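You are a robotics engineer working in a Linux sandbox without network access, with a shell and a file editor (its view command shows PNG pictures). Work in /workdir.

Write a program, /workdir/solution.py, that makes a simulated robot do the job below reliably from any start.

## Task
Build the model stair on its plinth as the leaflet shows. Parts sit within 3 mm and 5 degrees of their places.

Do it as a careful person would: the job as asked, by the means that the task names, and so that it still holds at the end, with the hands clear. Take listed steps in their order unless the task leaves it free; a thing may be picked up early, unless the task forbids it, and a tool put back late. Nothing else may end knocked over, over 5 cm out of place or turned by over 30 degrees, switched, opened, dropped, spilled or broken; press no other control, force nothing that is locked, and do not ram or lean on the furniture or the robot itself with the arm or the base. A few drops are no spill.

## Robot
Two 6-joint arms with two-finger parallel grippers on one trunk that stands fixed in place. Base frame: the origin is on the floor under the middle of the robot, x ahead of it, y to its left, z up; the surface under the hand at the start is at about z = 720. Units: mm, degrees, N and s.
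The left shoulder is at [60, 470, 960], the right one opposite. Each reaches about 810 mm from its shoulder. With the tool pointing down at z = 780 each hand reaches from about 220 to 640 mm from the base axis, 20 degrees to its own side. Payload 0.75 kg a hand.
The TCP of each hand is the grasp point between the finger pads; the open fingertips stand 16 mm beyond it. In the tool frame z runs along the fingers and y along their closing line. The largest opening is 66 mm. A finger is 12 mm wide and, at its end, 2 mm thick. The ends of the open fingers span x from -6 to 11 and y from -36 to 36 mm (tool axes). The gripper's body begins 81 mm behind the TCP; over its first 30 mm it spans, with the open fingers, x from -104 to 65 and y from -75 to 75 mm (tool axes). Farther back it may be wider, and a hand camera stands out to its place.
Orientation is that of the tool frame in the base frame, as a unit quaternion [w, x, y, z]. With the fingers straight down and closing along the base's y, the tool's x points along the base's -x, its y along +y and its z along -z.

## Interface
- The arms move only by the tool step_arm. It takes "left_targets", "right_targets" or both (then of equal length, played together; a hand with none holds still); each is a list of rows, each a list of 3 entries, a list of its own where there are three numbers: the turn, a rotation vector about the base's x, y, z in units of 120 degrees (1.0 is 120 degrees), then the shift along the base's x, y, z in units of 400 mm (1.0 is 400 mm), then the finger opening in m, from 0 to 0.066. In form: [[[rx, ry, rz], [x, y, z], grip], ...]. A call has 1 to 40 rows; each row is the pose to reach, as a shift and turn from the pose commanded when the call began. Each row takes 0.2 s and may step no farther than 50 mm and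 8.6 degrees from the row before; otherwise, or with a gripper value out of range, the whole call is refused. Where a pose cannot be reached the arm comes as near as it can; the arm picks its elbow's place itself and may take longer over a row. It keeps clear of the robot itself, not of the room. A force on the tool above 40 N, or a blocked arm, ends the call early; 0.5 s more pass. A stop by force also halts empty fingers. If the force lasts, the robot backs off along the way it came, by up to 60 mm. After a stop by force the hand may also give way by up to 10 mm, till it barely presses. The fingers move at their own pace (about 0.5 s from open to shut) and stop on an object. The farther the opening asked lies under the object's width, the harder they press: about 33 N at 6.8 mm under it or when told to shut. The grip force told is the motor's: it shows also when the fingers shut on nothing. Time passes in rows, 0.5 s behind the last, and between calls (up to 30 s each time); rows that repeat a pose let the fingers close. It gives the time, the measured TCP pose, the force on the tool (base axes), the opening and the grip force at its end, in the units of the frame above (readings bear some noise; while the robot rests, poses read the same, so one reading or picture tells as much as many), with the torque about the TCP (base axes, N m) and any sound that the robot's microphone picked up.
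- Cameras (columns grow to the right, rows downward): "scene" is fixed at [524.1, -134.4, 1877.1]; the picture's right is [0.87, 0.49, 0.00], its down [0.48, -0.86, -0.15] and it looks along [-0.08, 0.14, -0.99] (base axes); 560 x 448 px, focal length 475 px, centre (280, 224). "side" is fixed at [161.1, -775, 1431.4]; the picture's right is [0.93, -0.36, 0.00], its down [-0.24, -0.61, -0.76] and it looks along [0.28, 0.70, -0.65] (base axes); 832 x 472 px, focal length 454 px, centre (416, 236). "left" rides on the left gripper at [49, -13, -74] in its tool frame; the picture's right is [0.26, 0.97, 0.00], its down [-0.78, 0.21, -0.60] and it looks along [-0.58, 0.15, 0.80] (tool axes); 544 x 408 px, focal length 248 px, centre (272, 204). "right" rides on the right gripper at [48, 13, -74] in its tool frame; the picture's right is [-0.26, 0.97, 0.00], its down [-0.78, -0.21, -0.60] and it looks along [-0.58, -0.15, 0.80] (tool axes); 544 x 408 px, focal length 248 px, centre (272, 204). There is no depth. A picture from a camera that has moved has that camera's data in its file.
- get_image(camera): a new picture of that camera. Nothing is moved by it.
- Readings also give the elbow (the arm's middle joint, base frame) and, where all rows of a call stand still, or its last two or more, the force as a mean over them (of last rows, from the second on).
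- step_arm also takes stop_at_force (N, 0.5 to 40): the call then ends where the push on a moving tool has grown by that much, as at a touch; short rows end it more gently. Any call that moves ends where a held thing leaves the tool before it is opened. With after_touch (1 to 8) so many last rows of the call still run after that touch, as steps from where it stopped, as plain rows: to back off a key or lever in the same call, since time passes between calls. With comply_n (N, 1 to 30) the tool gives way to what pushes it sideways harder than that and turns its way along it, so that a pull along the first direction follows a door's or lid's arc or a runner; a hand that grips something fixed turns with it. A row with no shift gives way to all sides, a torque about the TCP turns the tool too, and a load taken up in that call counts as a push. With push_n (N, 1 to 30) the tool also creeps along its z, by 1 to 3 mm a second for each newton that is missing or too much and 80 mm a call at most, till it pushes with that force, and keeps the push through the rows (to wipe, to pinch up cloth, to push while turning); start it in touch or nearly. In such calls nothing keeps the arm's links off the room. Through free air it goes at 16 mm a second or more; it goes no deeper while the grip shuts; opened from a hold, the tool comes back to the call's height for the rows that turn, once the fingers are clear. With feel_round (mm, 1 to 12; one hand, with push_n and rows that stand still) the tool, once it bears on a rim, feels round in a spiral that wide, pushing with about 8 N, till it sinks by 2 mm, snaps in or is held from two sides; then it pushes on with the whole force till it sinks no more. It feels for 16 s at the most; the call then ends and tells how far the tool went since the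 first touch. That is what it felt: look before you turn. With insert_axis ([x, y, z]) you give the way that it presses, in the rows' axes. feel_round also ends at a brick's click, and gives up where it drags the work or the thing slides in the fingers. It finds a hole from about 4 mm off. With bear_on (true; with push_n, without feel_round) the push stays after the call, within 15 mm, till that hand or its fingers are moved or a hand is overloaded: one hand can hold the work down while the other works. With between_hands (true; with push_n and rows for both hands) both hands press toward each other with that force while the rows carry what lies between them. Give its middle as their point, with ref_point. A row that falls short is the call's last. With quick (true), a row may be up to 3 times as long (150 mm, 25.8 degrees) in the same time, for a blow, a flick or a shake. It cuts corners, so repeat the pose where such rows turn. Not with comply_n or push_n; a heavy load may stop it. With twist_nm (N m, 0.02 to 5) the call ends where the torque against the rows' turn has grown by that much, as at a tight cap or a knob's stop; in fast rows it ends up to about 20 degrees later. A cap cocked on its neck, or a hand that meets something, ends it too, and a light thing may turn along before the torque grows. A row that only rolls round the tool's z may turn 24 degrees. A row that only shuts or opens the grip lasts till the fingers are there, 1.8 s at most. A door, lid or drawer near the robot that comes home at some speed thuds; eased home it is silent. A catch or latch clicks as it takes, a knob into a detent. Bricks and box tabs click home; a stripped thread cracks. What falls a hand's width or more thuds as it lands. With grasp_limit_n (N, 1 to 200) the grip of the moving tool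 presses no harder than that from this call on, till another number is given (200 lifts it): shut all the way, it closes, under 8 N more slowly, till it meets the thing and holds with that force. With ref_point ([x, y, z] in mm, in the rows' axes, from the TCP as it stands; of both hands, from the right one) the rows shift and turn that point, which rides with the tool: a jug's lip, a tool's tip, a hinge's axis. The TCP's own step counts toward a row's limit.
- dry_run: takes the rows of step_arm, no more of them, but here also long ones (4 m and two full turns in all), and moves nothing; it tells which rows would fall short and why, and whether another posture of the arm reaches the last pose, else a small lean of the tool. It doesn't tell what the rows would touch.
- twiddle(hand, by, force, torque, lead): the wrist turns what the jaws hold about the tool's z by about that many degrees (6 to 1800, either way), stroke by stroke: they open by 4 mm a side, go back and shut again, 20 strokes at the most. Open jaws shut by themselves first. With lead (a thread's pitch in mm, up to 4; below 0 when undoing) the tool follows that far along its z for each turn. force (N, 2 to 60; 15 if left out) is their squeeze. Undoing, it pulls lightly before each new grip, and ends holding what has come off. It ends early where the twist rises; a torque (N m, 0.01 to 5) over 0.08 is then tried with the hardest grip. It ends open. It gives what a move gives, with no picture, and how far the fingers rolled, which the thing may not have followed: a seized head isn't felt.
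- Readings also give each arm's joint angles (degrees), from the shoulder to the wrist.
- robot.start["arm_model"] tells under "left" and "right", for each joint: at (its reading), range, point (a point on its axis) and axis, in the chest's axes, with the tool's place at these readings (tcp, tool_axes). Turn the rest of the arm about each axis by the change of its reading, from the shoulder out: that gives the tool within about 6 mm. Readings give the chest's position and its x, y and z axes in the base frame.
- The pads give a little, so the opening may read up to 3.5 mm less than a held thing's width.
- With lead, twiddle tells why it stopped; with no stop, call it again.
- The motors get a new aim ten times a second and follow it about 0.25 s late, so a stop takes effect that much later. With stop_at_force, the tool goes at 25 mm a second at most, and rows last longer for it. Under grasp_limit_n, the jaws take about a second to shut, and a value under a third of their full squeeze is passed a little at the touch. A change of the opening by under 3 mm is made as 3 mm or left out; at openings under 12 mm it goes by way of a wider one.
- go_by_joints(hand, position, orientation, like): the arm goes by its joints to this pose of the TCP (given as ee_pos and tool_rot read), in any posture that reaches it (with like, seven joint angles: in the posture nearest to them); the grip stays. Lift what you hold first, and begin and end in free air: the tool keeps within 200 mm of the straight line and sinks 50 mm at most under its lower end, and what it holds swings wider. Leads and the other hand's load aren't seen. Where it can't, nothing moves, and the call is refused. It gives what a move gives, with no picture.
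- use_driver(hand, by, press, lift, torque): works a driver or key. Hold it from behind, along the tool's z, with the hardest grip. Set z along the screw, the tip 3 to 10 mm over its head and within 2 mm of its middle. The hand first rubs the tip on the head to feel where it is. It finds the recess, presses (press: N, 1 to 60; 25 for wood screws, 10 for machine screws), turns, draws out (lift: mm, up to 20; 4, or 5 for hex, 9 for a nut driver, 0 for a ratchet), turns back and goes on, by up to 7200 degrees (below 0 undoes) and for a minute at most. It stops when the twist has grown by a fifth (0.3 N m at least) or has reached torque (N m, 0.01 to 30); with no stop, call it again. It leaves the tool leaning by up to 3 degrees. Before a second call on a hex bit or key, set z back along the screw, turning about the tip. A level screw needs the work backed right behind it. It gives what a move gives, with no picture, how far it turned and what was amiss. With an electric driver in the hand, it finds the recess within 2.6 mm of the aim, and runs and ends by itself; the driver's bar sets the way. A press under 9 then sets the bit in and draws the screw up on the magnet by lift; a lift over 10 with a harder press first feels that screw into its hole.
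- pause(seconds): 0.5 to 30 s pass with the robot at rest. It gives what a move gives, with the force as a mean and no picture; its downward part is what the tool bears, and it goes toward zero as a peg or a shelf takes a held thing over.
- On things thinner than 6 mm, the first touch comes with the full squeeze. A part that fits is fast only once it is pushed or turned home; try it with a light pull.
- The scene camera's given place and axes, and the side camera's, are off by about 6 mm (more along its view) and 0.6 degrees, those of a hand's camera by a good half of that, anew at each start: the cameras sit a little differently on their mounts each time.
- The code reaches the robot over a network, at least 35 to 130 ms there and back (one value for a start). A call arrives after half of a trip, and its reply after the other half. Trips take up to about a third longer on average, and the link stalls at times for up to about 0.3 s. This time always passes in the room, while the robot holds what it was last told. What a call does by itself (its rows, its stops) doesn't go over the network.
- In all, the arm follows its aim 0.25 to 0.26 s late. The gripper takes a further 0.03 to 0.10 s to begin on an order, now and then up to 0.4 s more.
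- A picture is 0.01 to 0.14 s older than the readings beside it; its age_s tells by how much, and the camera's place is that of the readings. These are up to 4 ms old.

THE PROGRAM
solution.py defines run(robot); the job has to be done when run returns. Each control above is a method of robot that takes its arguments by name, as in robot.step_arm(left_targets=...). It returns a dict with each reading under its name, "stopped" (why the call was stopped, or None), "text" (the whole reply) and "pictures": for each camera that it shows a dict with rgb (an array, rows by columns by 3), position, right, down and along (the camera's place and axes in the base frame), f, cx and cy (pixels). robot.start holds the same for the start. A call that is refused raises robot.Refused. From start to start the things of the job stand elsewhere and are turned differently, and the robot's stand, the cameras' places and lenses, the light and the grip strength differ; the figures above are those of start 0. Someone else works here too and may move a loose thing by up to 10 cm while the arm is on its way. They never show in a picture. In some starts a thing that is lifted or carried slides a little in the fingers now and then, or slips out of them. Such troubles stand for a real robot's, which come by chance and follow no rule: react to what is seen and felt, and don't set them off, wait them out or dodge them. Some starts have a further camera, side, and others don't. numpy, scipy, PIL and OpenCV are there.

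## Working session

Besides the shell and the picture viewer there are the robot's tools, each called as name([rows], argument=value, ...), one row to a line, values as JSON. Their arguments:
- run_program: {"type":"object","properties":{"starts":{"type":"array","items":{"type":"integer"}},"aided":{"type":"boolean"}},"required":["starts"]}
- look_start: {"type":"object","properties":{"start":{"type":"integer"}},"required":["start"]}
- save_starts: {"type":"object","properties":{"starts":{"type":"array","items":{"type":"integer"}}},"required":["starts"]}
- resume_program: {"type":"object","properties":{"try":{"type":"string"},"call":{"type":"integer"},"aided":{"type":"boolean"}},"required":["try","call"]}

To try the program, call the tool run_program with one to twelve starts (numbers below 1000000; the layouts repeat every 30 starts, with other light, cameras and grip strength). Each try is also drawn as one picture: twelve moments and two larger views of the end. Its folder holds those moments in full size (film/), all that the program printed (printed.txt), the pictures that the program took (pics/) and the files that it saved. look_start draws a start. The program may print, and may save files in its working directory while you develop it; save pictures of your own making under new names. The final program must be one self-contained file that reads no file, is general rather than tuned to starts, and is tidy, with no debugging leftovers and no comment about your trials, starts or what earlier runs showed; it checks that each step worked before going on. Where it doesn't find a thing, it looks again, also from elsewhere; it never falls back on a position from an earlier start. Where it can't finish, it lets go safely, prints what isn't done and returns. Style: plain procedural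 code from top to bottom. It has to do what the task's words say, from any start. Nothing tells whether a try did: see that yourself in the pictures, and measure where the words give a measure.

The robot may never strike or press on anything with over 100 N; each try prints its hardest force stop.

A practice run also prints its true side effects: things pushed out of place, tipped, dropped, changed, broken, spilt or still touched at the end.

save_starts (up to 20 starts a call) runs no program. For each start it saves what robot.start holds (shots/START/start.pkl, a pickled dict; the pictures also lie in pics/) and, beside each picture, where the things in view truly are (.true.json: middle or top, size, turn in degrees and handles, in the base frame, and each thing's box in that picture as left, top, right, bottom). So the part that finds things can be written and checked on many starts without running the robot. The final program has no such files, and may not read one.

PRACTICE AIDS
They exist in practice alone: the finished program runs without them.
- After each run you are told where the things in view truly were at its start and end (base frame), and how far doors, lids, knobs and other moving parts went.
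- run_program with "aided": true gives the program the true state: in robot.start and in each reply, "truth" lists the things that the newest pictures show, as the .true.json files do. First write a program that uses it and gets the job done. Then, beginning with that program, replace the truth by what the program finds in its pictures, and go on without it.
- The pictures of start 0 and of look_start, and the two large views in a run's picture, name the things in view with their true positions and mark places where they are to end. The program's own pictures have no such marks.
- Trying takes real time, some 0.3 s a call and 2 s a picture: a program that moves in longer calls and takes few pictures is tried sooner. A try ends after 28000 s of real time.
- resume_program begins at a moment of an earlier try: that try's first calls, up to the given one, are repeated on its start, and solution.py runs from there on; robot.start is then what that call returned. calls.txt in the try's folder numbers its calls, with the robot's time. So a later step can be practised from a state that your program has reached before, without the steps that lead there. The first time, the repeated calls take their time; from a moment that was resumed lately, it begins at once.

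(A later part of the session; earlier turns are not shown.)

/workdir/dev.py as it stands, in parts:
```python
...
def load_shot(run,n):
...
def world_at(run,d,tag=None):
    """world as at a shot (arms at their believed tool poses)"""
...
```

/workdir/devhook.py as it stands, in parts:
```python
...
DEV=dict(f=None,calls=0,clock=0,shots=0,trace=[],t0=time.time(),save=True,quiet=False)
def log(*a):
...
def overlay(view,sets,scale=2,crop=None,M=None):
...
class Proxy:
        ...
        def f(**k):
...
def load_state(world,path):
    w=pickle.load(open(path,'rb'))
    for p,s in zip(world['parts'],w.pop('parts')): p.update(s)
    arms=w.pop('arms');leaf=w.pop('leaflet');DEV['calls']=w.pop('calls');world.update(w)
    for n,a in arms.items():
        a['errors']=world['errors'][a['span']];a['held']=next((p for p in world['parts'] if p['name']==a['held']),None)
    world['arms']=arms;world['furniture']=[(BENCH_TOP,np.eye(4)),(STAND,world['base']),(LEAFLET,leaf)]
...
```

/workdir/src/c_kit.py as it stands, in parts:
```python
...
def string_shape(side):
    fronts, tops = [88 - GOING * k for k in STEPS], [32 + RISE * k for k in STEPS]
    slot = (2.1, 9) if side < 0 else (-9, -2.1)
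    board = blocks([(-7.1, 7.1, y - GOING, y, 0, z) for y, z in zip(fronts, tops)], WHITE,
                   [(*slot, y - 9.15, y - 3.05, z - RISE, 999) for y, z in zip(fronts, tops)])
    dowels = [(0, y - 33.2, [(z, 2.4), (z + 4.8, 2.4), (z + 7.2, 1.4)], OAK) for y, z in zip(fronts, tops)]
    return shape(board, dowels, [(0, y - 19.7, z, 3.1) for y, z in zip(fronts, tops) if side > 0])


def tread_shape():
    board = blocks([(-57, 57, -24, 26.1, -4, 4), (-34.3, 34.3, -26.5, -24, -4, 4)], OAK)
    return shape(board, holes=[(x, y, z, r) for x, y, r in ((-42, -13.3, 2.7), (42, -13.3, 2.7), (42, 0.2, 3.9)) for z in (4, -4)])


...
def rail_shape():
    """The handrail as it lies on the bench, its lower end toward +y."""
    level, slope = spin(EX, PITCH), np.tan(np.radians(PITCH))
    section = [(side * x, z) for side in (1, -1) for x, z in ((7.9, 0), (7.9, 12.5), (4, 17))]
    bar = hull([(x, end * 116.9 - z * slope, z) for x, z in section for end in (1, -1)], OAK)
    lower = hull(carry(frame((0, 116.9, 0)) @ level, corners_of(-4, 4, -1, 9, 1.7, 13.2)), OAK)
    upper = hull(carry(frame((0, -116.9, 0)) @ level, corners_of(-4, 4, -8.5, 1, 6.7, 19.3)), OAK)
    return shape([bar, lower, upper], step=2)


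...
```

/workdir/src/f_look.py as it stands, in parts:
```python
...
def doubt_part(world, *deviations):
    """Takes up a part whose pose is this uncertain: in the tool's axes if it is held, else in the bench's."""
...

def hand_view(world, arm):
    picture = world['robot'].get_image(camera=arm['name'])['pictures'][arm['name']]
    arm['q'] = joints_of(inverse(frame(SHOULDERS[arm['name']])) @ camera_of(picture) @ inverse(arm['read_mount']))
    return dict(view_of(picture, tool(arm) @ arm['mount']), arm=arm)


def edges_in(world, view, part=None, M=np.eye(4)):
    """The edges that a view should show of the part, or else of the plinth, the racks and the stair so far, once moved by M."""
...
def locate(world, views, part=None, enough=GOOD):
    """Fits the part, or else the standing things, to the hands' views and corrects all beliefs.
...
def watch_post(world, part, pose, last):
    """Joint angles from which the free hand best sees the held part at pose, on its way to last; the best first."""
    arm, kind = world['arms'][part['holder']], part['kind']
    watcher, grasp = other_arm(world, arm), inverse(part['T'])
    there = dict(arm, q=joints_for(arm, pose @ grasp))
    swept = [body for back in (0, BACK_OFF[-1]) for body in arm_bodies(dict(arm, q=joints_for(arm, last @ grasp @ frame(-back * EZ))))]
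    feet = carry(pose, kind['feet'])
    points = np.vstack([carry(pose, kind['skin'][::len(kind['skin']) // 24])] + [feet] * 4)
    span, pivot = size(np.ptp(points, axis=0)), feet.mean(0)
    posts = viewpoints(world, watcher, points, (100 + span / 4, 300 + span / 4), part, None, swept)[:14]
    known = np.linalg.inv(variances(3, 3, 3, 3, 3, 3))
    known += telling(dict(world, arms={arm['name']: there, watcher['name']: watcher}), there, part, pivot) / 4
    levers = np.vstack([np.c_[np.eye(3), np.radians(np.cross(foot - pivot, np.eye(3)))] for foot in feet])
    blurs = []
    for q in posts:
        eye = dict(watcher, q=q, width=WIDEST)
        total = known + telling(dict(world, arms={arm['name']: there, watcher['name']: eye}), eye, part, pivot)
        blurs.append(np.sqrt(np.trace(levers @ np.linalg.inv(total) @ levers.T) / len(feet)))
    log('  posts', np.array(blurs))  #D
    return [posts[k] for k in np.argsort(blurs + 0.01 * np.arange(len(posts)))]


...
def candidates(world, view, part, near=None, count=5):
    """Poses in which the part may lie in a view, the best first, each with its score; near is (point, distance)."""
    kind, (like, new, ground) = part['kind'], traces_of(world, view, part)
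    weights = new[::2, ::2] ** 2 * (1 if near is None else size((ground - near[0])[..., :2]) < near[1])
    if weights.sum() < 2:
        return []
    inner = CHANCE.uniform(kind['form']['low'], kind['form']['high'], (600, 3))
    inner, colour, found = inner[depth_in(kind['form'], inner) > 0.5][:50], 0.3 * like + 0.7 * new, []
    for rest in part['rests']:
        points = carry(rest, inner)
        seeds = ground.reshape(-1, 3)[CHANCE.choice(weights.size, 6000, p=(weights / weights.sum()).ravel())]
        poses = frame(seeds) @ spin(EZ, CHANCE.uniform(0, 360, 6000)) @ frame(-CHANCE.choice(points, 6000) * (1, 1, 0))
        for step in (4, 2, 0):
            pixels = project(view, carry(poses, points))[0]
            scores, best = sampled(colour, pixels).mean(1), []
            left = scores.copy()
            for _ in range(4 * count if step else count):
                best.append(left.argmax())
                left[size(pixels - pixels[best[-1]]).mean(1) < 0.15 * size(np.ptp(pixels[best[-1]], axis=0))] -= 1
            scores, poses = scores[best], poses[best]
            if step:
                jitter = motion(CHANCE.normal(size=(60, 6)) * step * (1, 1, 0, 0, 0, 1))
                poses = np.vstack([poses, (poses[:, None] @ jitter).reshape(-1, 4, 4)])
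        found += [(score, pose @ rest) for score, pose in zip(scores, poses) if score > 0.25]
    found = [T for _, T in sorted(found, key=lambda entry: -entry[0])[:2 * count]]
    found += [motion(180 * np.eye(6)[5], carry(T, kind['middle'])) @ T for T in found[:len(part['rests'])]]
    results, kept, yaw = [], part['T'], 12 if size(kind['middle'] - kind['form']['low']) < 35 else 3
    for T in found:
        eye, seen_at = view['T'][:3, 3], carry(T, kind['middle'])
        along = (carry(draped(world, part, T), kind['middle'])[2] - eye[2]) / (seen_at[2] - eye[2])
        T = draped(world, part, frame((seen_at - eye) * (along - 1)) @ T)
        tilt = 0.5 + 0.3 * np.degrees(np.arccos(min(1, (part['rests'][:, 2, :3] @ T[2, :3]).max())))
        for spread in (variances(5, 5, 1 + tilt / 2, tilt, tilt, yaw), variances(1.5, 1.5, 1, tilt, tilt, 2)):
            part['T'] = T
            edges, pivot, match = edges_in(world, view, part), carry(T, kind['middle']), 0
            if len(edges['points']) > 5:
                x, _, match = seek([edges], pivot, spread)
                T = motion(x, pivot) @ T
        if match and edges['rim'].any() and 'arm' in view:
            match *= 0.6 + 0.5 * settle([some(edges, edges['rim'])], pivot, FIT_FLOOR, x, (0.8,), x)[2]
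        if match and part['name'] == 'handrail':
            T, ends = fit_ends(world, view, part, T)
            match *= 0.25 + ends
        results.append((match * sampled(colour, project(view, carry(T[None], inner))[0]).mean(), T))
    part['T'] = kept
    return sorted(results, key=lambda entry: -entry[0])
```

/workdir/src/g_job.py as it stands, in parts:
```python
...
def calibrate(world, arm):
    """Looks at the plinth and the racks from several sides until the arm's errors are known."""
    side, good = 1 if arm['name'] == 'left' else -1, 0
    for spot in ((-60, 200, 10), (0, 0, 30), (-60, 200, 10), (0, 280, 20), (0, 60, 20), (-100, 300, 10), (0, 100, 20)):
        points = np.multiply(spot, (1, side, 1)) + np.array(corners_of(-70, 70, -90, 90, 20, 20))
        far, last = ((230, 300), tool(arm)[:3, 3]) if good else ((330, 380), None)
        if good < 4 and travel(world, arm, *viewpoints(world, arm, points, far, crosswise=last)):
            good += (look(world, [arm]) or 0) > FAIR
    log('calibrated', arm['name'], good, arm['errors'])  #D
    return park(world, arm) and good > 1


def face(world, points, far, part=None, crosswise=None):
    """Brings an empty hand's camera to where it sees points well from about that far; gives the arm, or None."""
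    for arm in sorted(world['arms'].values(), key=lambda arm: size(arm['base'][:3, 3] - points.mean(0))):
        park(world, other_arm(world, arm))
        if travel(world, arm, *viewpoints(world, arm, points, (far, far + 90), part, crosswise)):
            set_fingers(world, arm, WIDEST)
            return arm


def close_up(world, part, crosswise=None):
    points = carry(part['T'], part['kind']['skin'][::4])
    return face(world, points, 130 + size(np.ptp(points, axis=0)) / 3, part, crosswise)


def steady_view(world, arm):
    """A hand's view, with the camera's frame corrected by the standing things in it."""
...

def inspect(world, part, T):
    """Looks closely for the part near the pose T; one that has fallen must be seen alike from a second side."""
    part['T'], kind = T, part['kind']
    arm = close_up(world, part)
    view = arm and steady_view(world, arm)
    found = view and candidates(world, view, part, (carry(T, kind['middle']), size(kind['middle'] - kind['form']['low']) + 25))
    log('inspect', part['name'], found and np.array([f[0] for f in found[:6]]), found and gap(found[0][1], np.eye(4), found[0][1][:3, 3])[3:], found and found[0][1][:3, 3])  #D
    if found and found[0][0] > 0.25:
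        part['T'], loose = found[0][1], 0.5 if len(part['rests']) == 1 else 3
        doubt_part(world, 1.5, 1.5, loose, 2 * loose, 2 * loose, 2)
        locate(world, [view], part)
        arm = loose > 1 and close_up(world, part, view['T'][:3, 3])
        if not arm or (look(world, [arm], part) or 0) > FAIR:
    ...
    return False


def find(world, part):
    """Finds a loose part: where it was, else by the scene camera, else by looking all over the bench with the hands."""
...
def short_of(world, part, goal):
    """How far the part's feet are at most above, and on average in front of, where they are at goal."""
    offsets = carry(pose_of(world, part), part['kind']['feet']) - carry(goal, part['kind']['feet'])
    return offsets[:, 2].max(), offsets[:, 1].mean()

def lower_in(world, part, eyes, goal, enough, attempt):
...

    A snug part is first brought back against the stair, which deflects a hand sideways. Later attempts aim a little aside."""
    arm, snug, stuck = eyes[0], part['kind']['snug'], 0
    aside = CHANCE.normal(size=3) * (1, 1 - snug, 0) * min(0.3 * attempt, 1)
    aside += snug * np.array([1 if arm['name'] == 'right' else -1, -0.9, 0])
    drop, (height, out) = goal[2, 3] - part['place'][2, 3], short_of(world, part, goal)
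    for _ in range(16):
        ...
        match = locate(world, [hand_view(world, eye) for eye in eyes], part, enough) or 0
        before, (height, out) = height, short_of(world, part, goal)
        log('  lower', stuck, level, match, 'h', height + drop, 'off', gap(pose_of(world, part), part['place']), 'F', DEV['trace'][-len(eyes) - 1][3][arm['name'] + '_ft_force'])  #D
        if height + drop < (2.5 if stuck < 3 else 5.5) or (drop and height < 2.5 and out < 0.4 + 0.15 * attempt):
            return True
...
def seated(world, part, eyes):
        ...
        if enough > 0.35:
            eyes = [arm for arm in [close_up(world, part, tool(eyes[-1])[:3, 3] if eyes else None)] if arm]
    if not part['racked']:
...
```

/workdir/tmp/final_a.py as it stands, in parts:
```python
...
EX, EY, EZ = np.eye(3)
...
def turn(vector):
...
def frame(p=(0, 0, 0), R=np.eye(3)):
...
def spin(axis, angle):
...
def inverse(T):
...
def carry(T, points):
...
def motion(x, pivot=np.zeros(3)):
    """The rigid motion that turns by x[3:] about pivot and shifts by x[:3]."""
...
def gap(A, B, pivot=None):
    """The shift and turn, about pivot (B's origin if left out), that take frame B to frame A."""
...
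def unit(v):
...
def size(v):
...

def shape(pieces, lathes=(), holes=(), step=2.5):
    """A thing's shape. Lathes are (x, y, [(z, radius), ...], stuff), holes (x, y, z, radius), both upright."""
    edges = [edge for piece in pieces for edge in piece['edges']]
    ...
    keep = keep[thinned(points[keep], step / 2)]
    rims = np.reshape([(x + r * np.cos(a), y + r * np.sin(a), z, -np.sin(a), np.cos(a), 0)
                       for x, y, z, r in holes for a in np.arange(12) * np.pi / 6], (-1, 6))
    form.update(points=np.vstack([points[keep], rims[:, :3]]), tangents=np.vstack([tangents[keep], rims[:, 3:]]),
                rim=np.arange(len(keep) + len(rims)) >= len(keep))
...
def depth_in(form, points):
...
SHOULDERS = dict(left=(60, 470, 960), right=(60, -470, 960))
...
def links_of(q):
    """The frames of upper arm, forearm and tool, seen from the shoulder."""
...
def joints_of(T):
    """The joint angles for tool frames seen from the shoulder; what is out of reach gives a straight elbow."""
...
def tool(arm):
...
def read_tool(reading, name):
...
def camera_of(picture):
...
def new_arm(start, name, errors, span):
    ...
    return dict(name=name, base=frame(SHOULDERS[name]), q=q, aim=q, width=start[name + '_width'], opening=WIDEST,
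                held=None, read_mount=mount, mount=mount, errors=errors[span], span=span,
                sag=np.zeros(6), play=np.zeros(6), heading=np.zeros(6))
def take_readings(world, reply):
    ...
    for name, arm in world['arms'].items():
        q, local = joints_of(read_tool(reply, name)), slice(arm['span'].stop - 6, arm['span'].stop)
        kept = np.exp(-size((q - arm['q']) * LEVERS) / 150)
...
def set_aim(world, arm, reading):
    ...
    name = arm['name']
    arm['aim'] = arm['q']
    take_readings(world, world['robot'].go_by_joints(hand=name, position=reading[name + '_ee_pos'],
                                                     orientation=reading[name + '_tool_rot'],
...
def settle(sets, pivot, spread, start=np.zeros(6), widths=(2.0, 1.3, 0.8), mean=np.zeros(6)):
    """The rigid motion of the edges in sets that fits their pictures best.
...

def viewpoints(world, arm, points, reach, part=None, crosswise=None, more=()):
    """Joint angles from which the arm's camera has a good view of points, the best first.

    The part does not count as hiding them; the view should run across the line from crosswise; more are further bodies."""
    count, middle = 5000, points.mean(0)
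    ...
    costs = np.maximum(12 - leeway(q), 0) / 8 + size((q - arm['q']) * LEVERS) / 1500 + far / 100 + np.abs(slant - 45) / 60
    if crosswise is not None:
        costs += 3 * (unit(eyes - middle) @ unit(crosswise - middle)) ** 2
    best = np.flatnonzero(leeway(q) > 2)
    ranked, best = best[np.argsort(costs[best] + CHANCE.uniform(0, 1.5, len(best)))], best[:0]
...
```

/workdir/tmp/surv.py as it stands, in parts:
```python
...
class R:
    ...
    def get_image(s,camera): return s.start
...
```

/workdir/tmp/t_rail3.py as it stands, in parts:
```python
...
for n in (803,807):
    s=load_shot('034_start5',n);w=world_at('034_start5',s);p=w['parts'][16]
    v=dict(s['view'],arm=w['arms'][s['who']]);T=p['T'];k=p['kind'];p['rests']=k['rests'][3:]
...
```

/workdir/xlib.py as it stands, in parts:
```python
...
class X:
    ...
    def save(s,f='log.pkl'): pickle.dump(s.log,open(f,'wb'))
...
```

View /workdir/tmp/a.png

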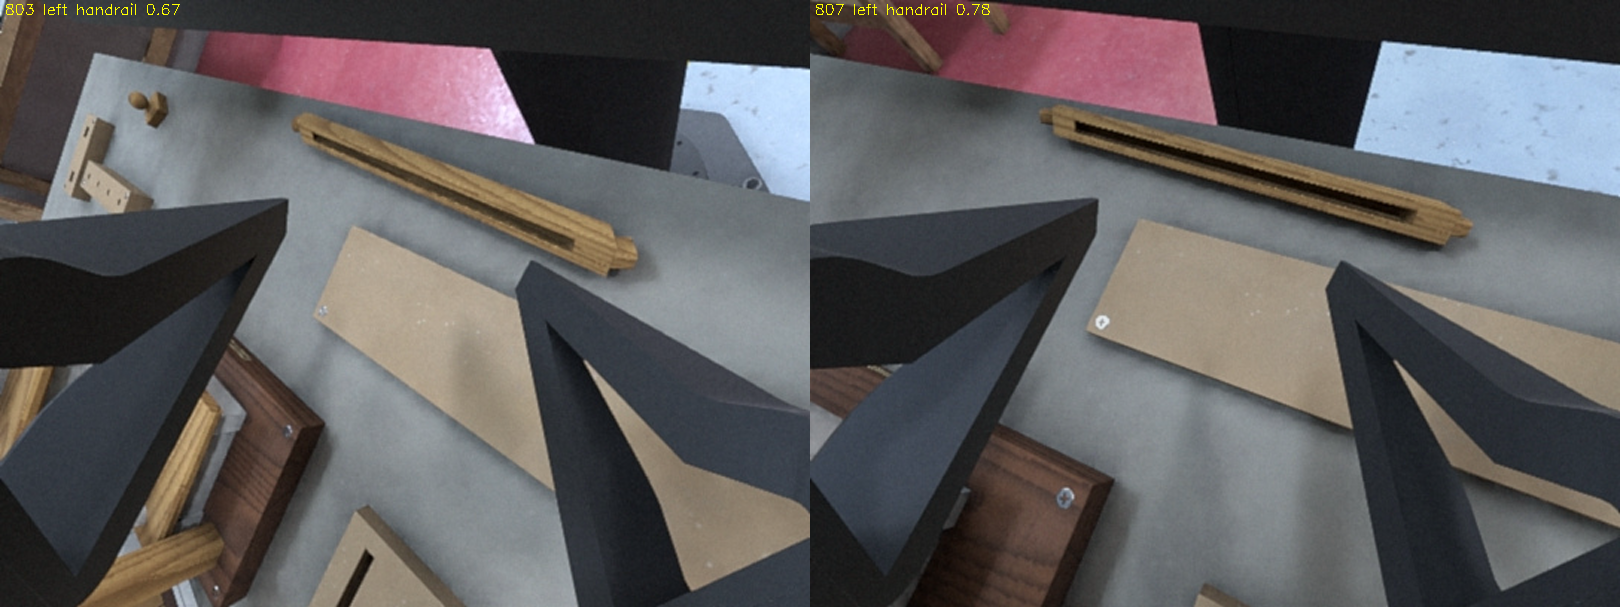

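```bash
cd /workdir && mkdir -p old/v4 && cp src/*.py old/v4/ && python3 - <<'E'
import re
def sub(f,a,b,n=1):
    s=open(f).read();assert s.count(a)>=1,(f,a);open(f,'w').write(s.replace(a,b) if n==0 else s.replace(a,b,n))
A,B,C,E_,F,G=['src/%s.py'%n for n in 'a_geom b_arm c_kit e_plan f_look g_job'.split()]
# rims
sub(A,'''def shape(pieces, lathes=(), holes=(), step=2.5):
    """A thing's shape. Lathes are (x, y, [(z, radius), ...], stuff), holes (x, y, z, radius), both upright."""''',
'''def bore(x, y, z, radius):
    """Points and tangents round the mouth of an upright hole."""
    return [(x + radius * np.cos(a), y + radius * np.sin(a), z, -np.sin(a), np.cos(a), 0) for a in np.arange(12) * np.pi / 6]


def shape(pieces, lathes=(), holes=(), step=2.5):
    """A thing's shape. Lathes are upright: (x, y, [(z, radius), ...], stuff). Holes are given by their level mouths."""''')
sub(A,'''    rims = np.reshape([(x + r * np.cos(a), y + r * np.sin(a), z, -np.sin(a), np.cos(a), 0)
                       for x, y, z, r in holes for a in np.arange(12) * np.pi / 6], (-1, 6))
''','''    rims = np.reshape(holes, (-1, 6))
''')
sub(C,'[(0, y - 19.7, z, 3.1) for','[bore(0, y - 19.7, z, 3.1) for')
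sub(C,'holes=[(x, y, z, r) for x, y, r in','holes=[bore(x, y, z, r) for x, y, r in')
sub(C,'''    return shape([bar, lower, upper], step=2)''','''    groove = [(3.3 * side, y, 0, 0, side, 0) for side in (1, -1) for y in np.arange(-96, 97, 4)]
    return shape([bar, lower, upper], holes=groove, step=2)''')
# skew
sub(B,'''held=None, read_mount=mount, mount=mount,''','''held=None, read=T, skew=np.zeros(6), read_mount=mount, mount=mount,''')
sub(B,'''        q, local = joints_of(read_tool(reply, name)), slice(''','''        arm['read'] = read_tool(reply, name)
        q, local = joints_of(arm['read'] @ motion(arm['skew'])), slice(''')
sub(B,'''    arm['aim'] = arm['q']
''','''    arm['aim'] = joints_of(read_tool(reading, name))
''')
sub(F,'''def hand_view(world, arm):
    picture = world['robot'].get_image(camera=arm['name'])['pictures'][arm['name']]
    arm['q'] = joints_of(inverse(frame(SHOULDERS[arm['name']])) @ camera_of(picture) @ inverse(arm['read_mount']))
''','''def hand_view(world, arm):
    """A new picture from a hand. The pose told with it differs a little from the arm's reading; that skew is noted."""
    picture = world['robot'].get_image(camera=arm['name'])['pictures'][arm['name']]
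    T = inverse(frame(SHOULDERS[arm['name']])) @ camera_of(picture) @ inverse(arm['read_mount'])
    arm.update(q=joints_of(T), skew=(arm['skew'] + gap(inverse(arm['read']) @ T, np.eye(4))) / 2)
''')
sub(F,"match *= 0.6 + 0.5 * settle(","match *= 0.6 + 0.6 * settle(")
# crosswise list
sub(E_,'def viewpoints(world, arm, points, reach, part=None, crosswise=None, more=()):','def viewpoints(world, arm, points, reach, part=None, crosswise=(), more=()):')
sub(E_,'the view should run across the line from crosswise;','the view should run across the lines from crosswise;')
sub(E_,'''    if crosswise is not None:
        costs += 3 * (unit(eyes - middle) @ unit(crosswise - middle)) ** 2
''','''    for spot in crosswise:
        costs += 3 * (unit(eyes - middle) @ unit(spot - middle)) ** 2
''')
sub(F,'part, None, swept)','part, (), swept)')
sub(G,'((230, 300), tool(arm)[:3, 3]) if good else ((330, 380), None)','((230, 300), [tool(arm)[:3, 3]]) if good else ((330, 380), [])')
sub(G,'def face(world, points, far, part=None, crosswise=None):','def face(world, points, far, part=None, crosswise=()):')
sub(G,'''def close_up(world, part, crosswise=None):
    points = carry(part['T'], part['kind']['skin'][::4])
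''','''def close_up(world, part, crosswise):
    points = carry(part['T'], np.vstack([part['kind']['skin'][::4]] + [part['kind']['feet']] * 6))
''')
sub(G,'close_up(world, part, tool(eyes[-1])[:3, 3] if eyes else None)','close_up(world, part, [tool(eye)[:3, 3] for eye in eyes[-1:]])')
s=open(G).read();a=s.index('def inspect(');b=s.index('def find(')
s=s[:a]+'''def unlike(kind, A, B):
    """Whether a part at pose A sticks out well beyond where it would be at pose B."""
    return depth_in(kind['form'], carry(inverse(B) @ A, kind['skin'])).min() < -4


def inspect(world, part, T):
    """Looks closely for the part near the pose T; if it has moved or fallen, or may lie another way, two views must agree."""
    part['T'], kind, eyes = T, part['kind'], []
    extent, loose = kind['form']['high'] - kind['form']['low'], 0.5 if len(part['rests']) == 1 else 3
    for again in range(4):
        was, middle = part['T'], carry(part['T'], kind['middle'])
        arm = close_up(world, part, eyes + [middle + 999 * was[:3, extent.argmax()]])
        view = arm and steady_view(world, arm)
        found = view and candidates(world, view, part, (middle, size(extent) / 2 + 25))
        log('inspect', part['name'], found and np.array([f[0] for f in found[:6]]), found and gap(found[0][1], np.eye(4), found[0][1][:3, 3])[3:], found and found[0][1][:3, 3])  #D
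        if not found or found[0][0] < 0.25:
            break
        (best, T), eyes = found[0], [view['T'][:3, 3]]
        agreed = again and not unlike(kind, T, was)
        if not agreed:
            part['T'] = T
            doubt_part(world, 1.5, 1.5, loose, 2 * loose, 2 * loose, 2)
        locate(world, [view], part)
        rival = any(score > 0.8 * best and unlike(kind, other, T) for score, other in found)
        if agreed or not (loose > 1 or rival or size(carry(T, kind['middle']) - middle) > 20):
            return True
    part['T'] = None
    return False


'''+s[b:]
open(G,'w').write(s)
# tread 4
sub(G,'''    """How far the part's feet are at most above, and on average in front of, where they are at goal."""''','''    """How far the part's feet are at most above, and on average in front of and beside, where they are at goal."""''')
sub(G,"return offsets[:, 2].max(), offsets[:, 1].mean()","return offsets[:, 2].max(), offsets[:, 1].mean(), abs(offsets[:, 0].mean())")
sub(G,"    aside += snug * np.array(","    aside += (snug and part['name'] != 'tread 4') * np.array(")
sub(G,"drop, (height, out) =","drop, (height, out, _) =")
sub(G,"before, (height, out) =","before, (height, out, beside) =")
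sub(G,"(drop and height < 2.5 and out < 0.4 + 0.15 * attempt)","(drop and height < 2.5 and max(out, beside - 0.5) < 0.5 + 0.15 * attempt)")
sub(G,"A snug part is first brought back against the stair, which deflects a hand sideways. Later attempts aim a little aside.","A snug part is first brought back against the stair, which deflects a hand sideways; the top tread has nothing behind it\n    to lean on. Later attempts aim a little aside.")
E
cat tmp/t_rail.py; grep -n "'skew'\|'read'" -r src devhook.py | cut -c1-140
```

```text
import sys,re;sys.path.insert(0,'/workdir')
from dev import *
DEV['quiet']=True
for d in sorted(glob.glob('/workdir/runs/03[034]*')):
    run=d.split('/')[-1];L=open(d+'/log.txt').read().splitlines()
    for i,l in enumerate(L):
        if '] inspect handrail' in l and 'handrail n' in L[i+1]:
            n=int(re.search(r'#(\d+)',L[i+1])[1]);s=load_shot(run,n);w=world_at(run,s);p=w['parts'][16]
            v=dict(s['view'],arm=w['arms'][s['who']]);T=p['T'];k=p['kind']
            t=time.time();f=candidates(w,v,p,(carry(T,k['middle']),size(k['middle']-k['form']['low'])+25))
            print(run,n,'%.1fs'%(time.time()-t),' '.join('%.2f@%.0f,%.0f'%(a,turn_of(b)[2],b[1,3]) for a,b in f[:7]))
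src/f_look.py:26:    arm.update(q=joints_of(T), skew=(arm['skew'] + gap(inverse(arm['read']) @ T, np.eye(4))) / 2)
src/b_arm.py:120:        arm['read'] = read_tool(reply, name)
src/b_arm.py:121:        q, local = joints_of(arm['read'] @ motion(arm['skew'])), slice(arm['span'].stop - 6, arm['span'].stop)
```

```bash
cd /workdir && python3 - <<'E'
s=open('devhook.py').read()
s=s.replace("        a['errors']=world['errors'][a['span']];","        a.setdefault('skew',np.zeros(6));a.setdefault('read',links_of(a['q'])[2]);a['errors']=world['errors'][a['span']];")
open('devhook.py','w').write(s)
E
cat > tmp/t_rail4.py <<'E'
import sys,re;sys.path.insert(0,'/workdir')
from dev import *
DEV['quiet']=True
ims=[]
for n in (803,807):
    s=load_shot('034_start5',n);w=world_at('034_start5',s);p=w['parts'][16];p['rests']=p['kind']['rests']
    v=dict(s['view'],arm=w['arms'][s['who']]);T=p['T'];k=p['kind']
    t=time.time();f=candidates(w,v,p,(carry(T,k['middle']),150))
    print(n,'%.1fs'%(time.time()-t))
    for a,b in f[:6]: print('   %.2f'%a,b[2,:3],b[:3,1],b[:3,3],unlike(k,b,f[0][1]))
    p['T']=f[0][1];ims.append(overlay(v,[edges_in(w,v,p)],4,(130,50,450,200)))
Image.fromarray(np.vstack(ims)).save('tmp/a.png')
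E
OMP_NUM_THREADS=1 python3 tmp/t_rail4.py & OMP_NUM_THREADS=1 python3 tmp/t_rail.py; wait
```

```text
803 7.1s
   0.22 [-1.   -0.01  0.  ] [ 0.07  1.   -0.01] [-249.79  131.81    7.67] False
   0.22 [1.   0.01 0.01] [-0.06 -1.    0.01] [-250.61  121.44    8.14] True
   0.20 [-0.01  0.01  1.  ] [0.07 1.   0.01] [-242.18  131.02    1.35] True
   0.18 [ 0.01 -0.01  1.  ] [-0.07 -1.   -0.01] [-242.89  120.25    1.31] True
   0.16 [-0.01  0.    1.  ] [0.07 1.   0.  ] [-242.26  131.04    0.95] True
   0.14 [ 0.01 -0.    1.  ] [-0.07 -1.   -0.  ] [-242.14  122.47    1.98] True
807 6.9s
   0.40 [-0.01 -0.    1.  ] [ 0.06  1.   -0.  ] [-240.61  132.26    2.34] False
   0.31 [-1.   -0.01 -0.  ] [ 0.07  1.   -0.01] [-249.69  133.56    6.27] True
   0.29 [ 1.  0. -0.] [-0.06 -1.    0.  ] [-250.05  120.73    6.26] True
   0.27 [ 1.  0. -0.] [-0.06 -1.    0.  ] [-249.94  120.46    6.33] True
   0.27 [-1.   -0.01 -0.  ] [ 0.07  1.   -0.01] [-249.64  131.89    6.31] True
   0.18 [ 1.    0.   -0.01] [0.06 1.   0.  ] [-233.11  131.28    8.87] True
030_start8 529 3.5s 0.64@-1,-37 0.63@-2,-37 0.49@-2,-37 0.34@179,-49 0.29@178,-47 0.16@-1,-114
033_start1 588 3.4s 0.66@-3,-33 0.65@-3,-33 0.56@177,-44 0.43@-3,-30 0.39@177,-41 0.35@-3,-45
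033_start6 527 3.3s 0.63@-2,-57 0.45@178,-68 0.44@178,-68 0.44@178,-68 0.34@-2,-57 0.29@-2,-44
034_start0 653 3.2s 0.71@17,-62 0.71@17,-62 0.38@-163,-75 0.27@-165,-77 0.24@16,-55 0.22@15,-73
034_start11 583 3.1s 0.60@-176,59 0.43@4,71 0.43@4,71 0.32@4,71 0.24@-176,43 0.17@-176,71
034_start14 665 3.0s 0.72@-8,-51 0.32@172,-64 0.30@173,-64 0.27@173,-62 0.26@173,-51 0.20@-8,-62
034_start14 669 3.1s 0.28@7,-58 0.24@-173,-71 0.17@-173,-57 0.13@7,-150 0.10@-173,-83 0.09@7,-93
034_start4 495 3.0s 0.73@-0,-60 0.72@0,-60 0.36@180,-72 0.35@180,-72 0.33@180,-71 0.23@-178,-23
034_start5 552 3.1s 0.62@-2,-83 0.62@-2,-83 0.32@178,-95 0.30@178,-94 0.28@178,-95 0.18@-1,-66
034_start5 803 3.0s 0.19@-4,131 0.19@176,120 0.17@176,120 0.14@176,120 0.14@-4,123 0.12@-4,141
034_start5 807 2.8s 0.46@-4,132 0.45@-4,132 0.40@176,120 0.32@176,120 0.25@-4,142 0.12@-4,58
034_start7 714 3.0s 0.59@152,-98 0.59@152,-98 0.32@-28,-85 0.29@-28,-85 0.22@152,-88 0.22@-28,-92
```

View /workdir/tmp/a.png

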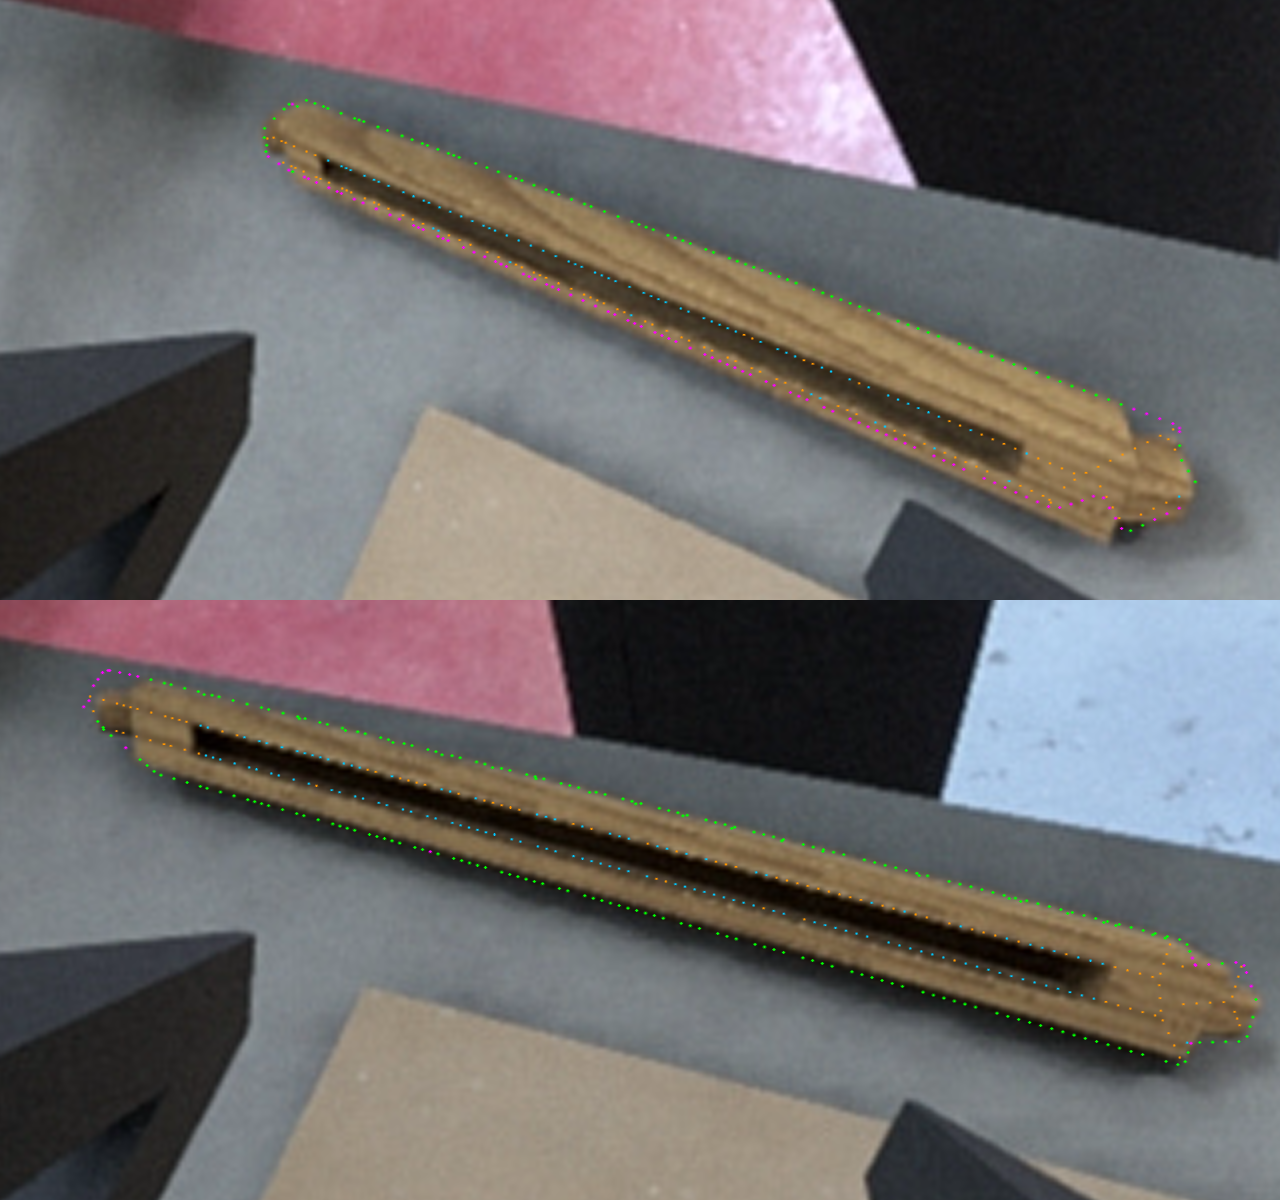

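```bash
cd /workdir && python3 - <<'E'
def sub(f,a,b,n=1):
    s=open(f).read();assert s.count(a)>=1,(f,a);open(f,'w').write(s.replace(a,b,n))
F='src/f_look.py'
sub(F,'''    inner, colour, found = inner[depth_in(kind['form'], inner) > 0.5][:50], 0.3 * like + 0.7 * new, []
''','''    inner, colour, found = inner[depth_in(kind['form'], inner) > 0.5][:50], 0.3 * like + 0.7 * new, []
    count = count if len(part['rests']) < 3 else 2
''')
sub(F,"for _ in range(4 * count if step else count):","for _ in range(20 if step else count):")
sub(F,'''        found += [(score, pose @ rest) for score, pose in zip(scores, poses) if score > 0.25]
    found = [T for _, T in sorted(found, key=lambda entry: -entry[0])[:2 * count]]
    found += [motion(180 * np.eye(6)[5], carry(T, kind['middle'])) @ T for T in found[:len(part['rests'])]]
''','''        poses = poses[scores > 0.25]
        found += list(np.vstack([poses, poses[:1] @ spin(EZ, 180)]) @ rest)
''')
E
OMP_NUM_THREADS=1 python3 tmp/t_rail4.py
```

```text
803 5.5s
   0.22 [1.   0.01 0.01] [-0.06 -1.    0.01] [-250.61  121.44    8.12] False
   0.22 [-1.   -0.01  0.  ] [ 0.07  1.   -0.01] [-249.83  131.82    7.69] True
   0.18 [ 0.01 -0.01  1.  ] [-0.07 -1.   -0.01] [-242.85  120.22    1.28] True
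   0.14 [ 0.01 -0.    1.  ] [-0.07 -1.   -0.  ] [-241.93  122.72    2.02] True
   0.13 [1.   0.   0.02] [-0.07 -1.    0.  ] [-248.99  123.23   10.74] True
   0.12 [-0.01  0.    1.  ] [0.07 1.   0.  ] [-241.56  135.05    1.44] True
807 5.7s
   0.47 [-0.01  0.01  1.  ] [0.07 1.   0.01] [-241.11  132.27    1.51] False
   0.40 [ 0.01 -0.01  1.  ] [-0.08 -1.   -0.01] [-242.02  119.67    0.96] True
   0.35 [0.01 0.   1.  ] [-0.07 -1.    0.  ] [-241.33  119.58    2.13] True
   0.30 [-1.   -0.01 -0.  ] [ 0.07  1.   -0.01] [-249.59  133.58    6.59] True
   0.29 [-1.   -0.01 -0.  ] [ 0.07  1.   -0.01] [-249.9   131.46    6.25] True
   0.28 [ 1.  0. -0.] [-0.06 -1.    0.  ] [-250.1   120.78    5.95] True
```

View /workdir/tmp/a.png

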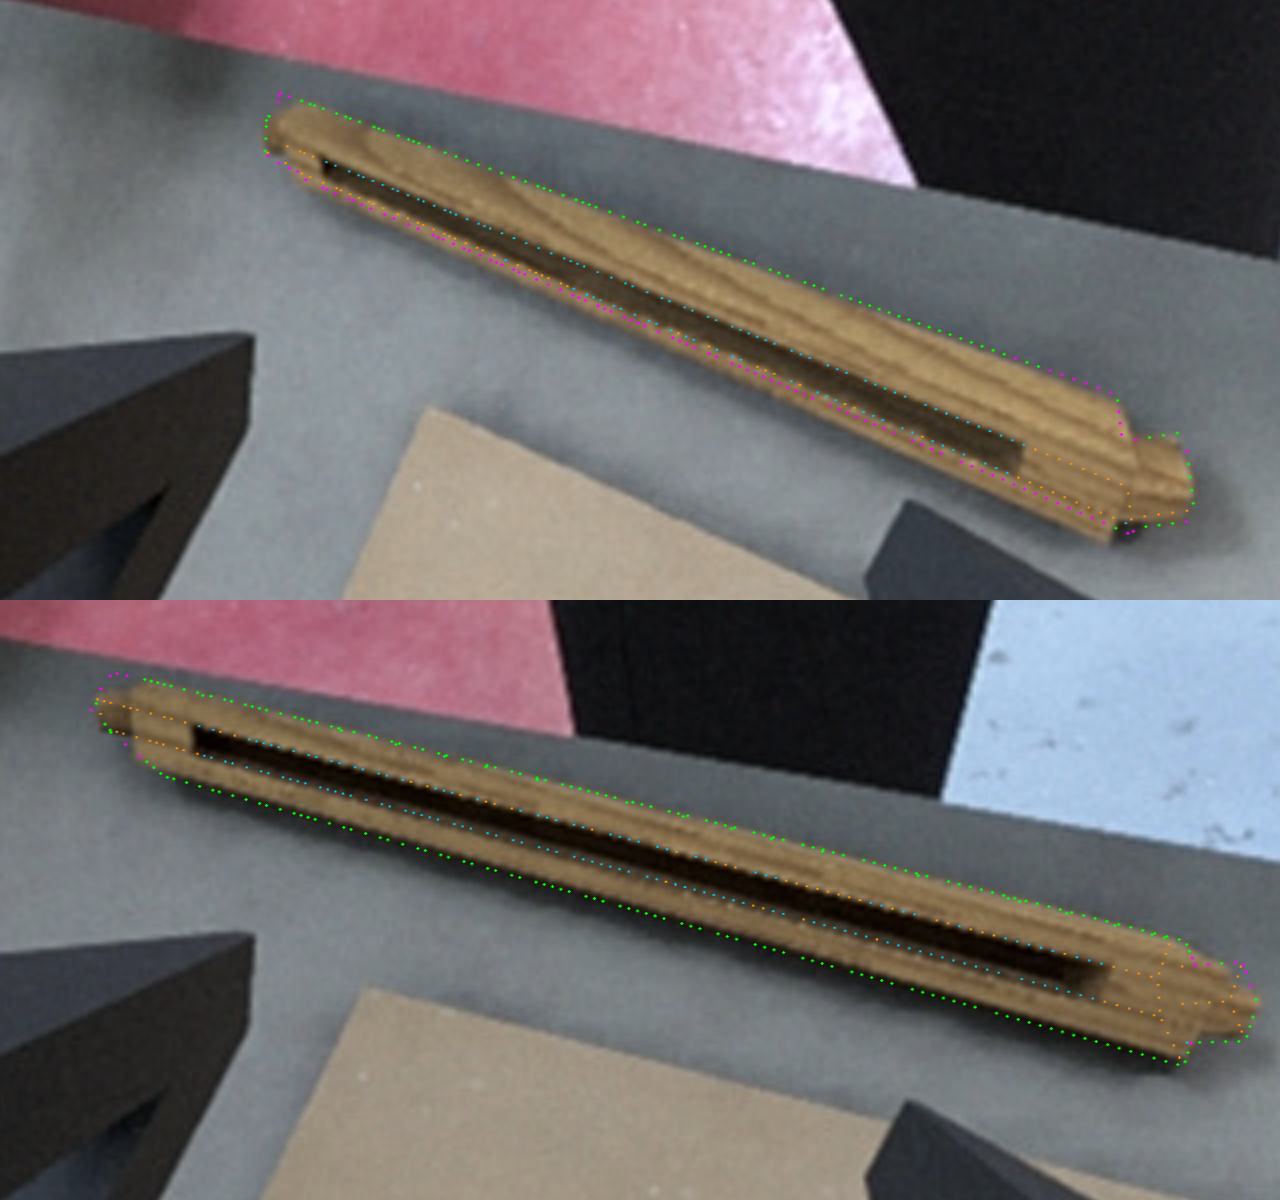

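```bash
cd /workdir && grep -E "SET DOWN" runs/034_start5/log.txt | cut -c1-200; cat > tmp/t_rail5.py <<'E'
import sys,re;sys.path.insert(0,'/workdir')
from dev import *
DEV['quiet']=True
ims=[]
for n in (803,807):
    s=load_shot('034_start5',n);w=world_at('034_start5',s);p=w['parts'][16];k=p['kind']
    rests=frame(R=turn(np.array([(0,a,0) for a in (0,90,-90,131,-131,180)]))) @ frame(-k['middle'])
    p['rests']=frame(np.outer(carry(rests, k['form']['corners'])[..., 2].min(1), -EZ)) @ rests
    v=dict(s['view'],arm=w['arms'][s['who']]);T=p['T'];k=p['kind']
    t=time.time();f=candidates(w,v,p,(carry(T,k['middle']),150))
    print(n,'%.1fs'%(time.time()-t))
    for a,b in f[:20]: print('   %.2f'%a,'z',b[:3,2],'y',b[:3,1],b[:3,3],unlike(k,b,f[0][1]))
    p['T']=f[0][1];ims.append(overlay(v,[edges_in(w,v,p)],4,(130,50,450,200)))
Image.fromarray(np.vstack(ims)).save('tmp/a.png')
E
OMP_NUM_THREADS=1 python3 tmp/t_rail5.py
```

```text
[1227 2330|1489] SET DOWN handrail (array([-195.88,   80.52,   88.28]), array([  -7.14,   70.71, -157.07]))
803 8.8s
   0.75 z [-0.75  0.06 -0.66] y [0.07 1.   0.01] [-235.2   130.9    16.31] False
   0.38 z [-0.75  0.06 -0.66] y [-0.07 -1.   -0.01] [-235.79  119.8    15.87] True
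   0.37 z [-0.75  0.06 -0.66] y [-0.07 -1.   -0.01] [-235.6   120.24   16.55] True
   0.23 z [ 1.   -0.06  0.01] y [-0.06 -1.    0.01] [-250.66  121.45    8.14] True
   0.22 z [ 1.   -0.07  0.  ] y [ 0.07  1.   -0.01] [-249.78  131.88    7.72] True
   0.18 z [ 0.01 -0.01  1.  ] y [-0.07 -1.   -0.01] [-242.82  120.28    1.23] True
   0.15 z [ 0.75 -0.04 -0.66] y [-0.07 -1.   -0.02] [-246.32  121.08   16.34] True
   0.15 z [ 0.75 -0.04 -0.66] y [-0.07 -1.   -0.02] [-246.29  120.4    16.68] True
   0.14 z [ 0.01 -0.    1.  ] y [-0.07 -1.   -0.  ] [-241.96  122.49    1.92] True
   0.13 z [ 0.75 -0.05 -0.66] y [0.07 1.   0.01] [-245.71  131.87   16.67] True
   0.13 z [ 1.   -0.07  0.02] y [-0.07 -1.    0.  ] [-248.99  123.23   10.74] True
   0.12 z [ 0.01 -0.    1.  ] y [0.07 1.   0.  ] [-241.56  135.05    1.44] True
   0.12 z [-1.    0.07  0.  ] y [-0.07 -1.   -0.  ] [-234.84  118.06    8.01] True
   0.11 z [-1.    0.07 -0.  ] y [ 0.07  1.   -0.  ] [-233.18  132.03    9.47] True
   0.11 z [-1.    0.07  0.  ] y [-0.07 -1.    0.  ] [-234.71  118.42    8.28] True
   0.10 z [-0.    0.01 -1.  ] y [-0.07 -1.   -0.01] [-242.4   119.49   16.66] True
   0.10 z [-0.  0. -1.] y [0.07 1.   0.  ] [-241.06  131.27   17.71] True
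   0.09 z [-0.  0. -1.] y [-0.07 -1.   -0.  ] [-242.29  119.68   17.11] True
807 8.6s
   0.56 z [-0.76  0.07 -0.65] y [0.08 1.   0.02] [-234.25  129.82   16.08] False
   0.55 z [-0.76  0.07 -0.65] y [0.08 1.   0.01] [-234.33  129.95   15.98] False
   0.45 z [ 0.01 -0.01  1.  ] y [0.07 1.   0.01] [-241.09  132.28    1.45] True
   0.45 z [ 0.01 -0.01  1.  ] y [0.07 1.   0.01] [-241.02  132.19    1.58] True
   0.41 z [ 0.01 -0.01  1.  ] y [-0.08 -1.   -0.01] [-241.99  119.64    1.02] True
   0.37 z [-0.76  0.07 -0.65] y [-0.08 -1.   -0.01] [-234.96  119.88   15.89] True
   0.36 z [-0.76  0.06 -0.65] y [-0.08 -1.   -0.01] [-235.09  120.09   15.74] True
   0.31 z [ 1.   -0.06 -0.  ] y [-0.06 -1.    0.01] [-250.1   120.5     6.14] True
   0.30 z [ 1.   -0.07 -0.  ] y [ 0.07  1.   -0.  ] [-249.64  133.54    6.09] True
   0.25 z [ 0.76 -0.05 -0.65] y [-0.06 -1.   -0.  ] [-248.95  120.45   13.98] True
   0.22 z [ 0.76 -0.05 -0.65] y [0.07 1.   0.  ] [-248.18  132.7    14.19] True
   0.19 z [-1.    0.06 -0.01] y [0.06 1.   0.  ] [-233.06  131.29    8.9 ] True
   0.19 z [-1.    0.06 -0.01] y [ 0.06  1.   -0.  ] [-233.12  131.35    8.81] True
   0.17 z [-0.  0. -1.] y [0.07 1.   0.  ] [-239.41  131.4    16.78] True
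   0.17 z [-0.  0. -1.] y [0.07 1.   0.  ] [-239.49  131.45   16.68] True
   0.17 z [-0. -0. -1.] y [-0.07 -1.    0.  ] [-239.28  126.04   16.81] True
   0.14 z [-1.    0.07 -0.01] y [-0.07 -1.    0.  ] [-234.19  121.6     8.61] True
   0.13 z [-1.    0.07 -0.01] y [-0.07 -1.   -0.  ] [-234.15  121.63    8.53] True
```

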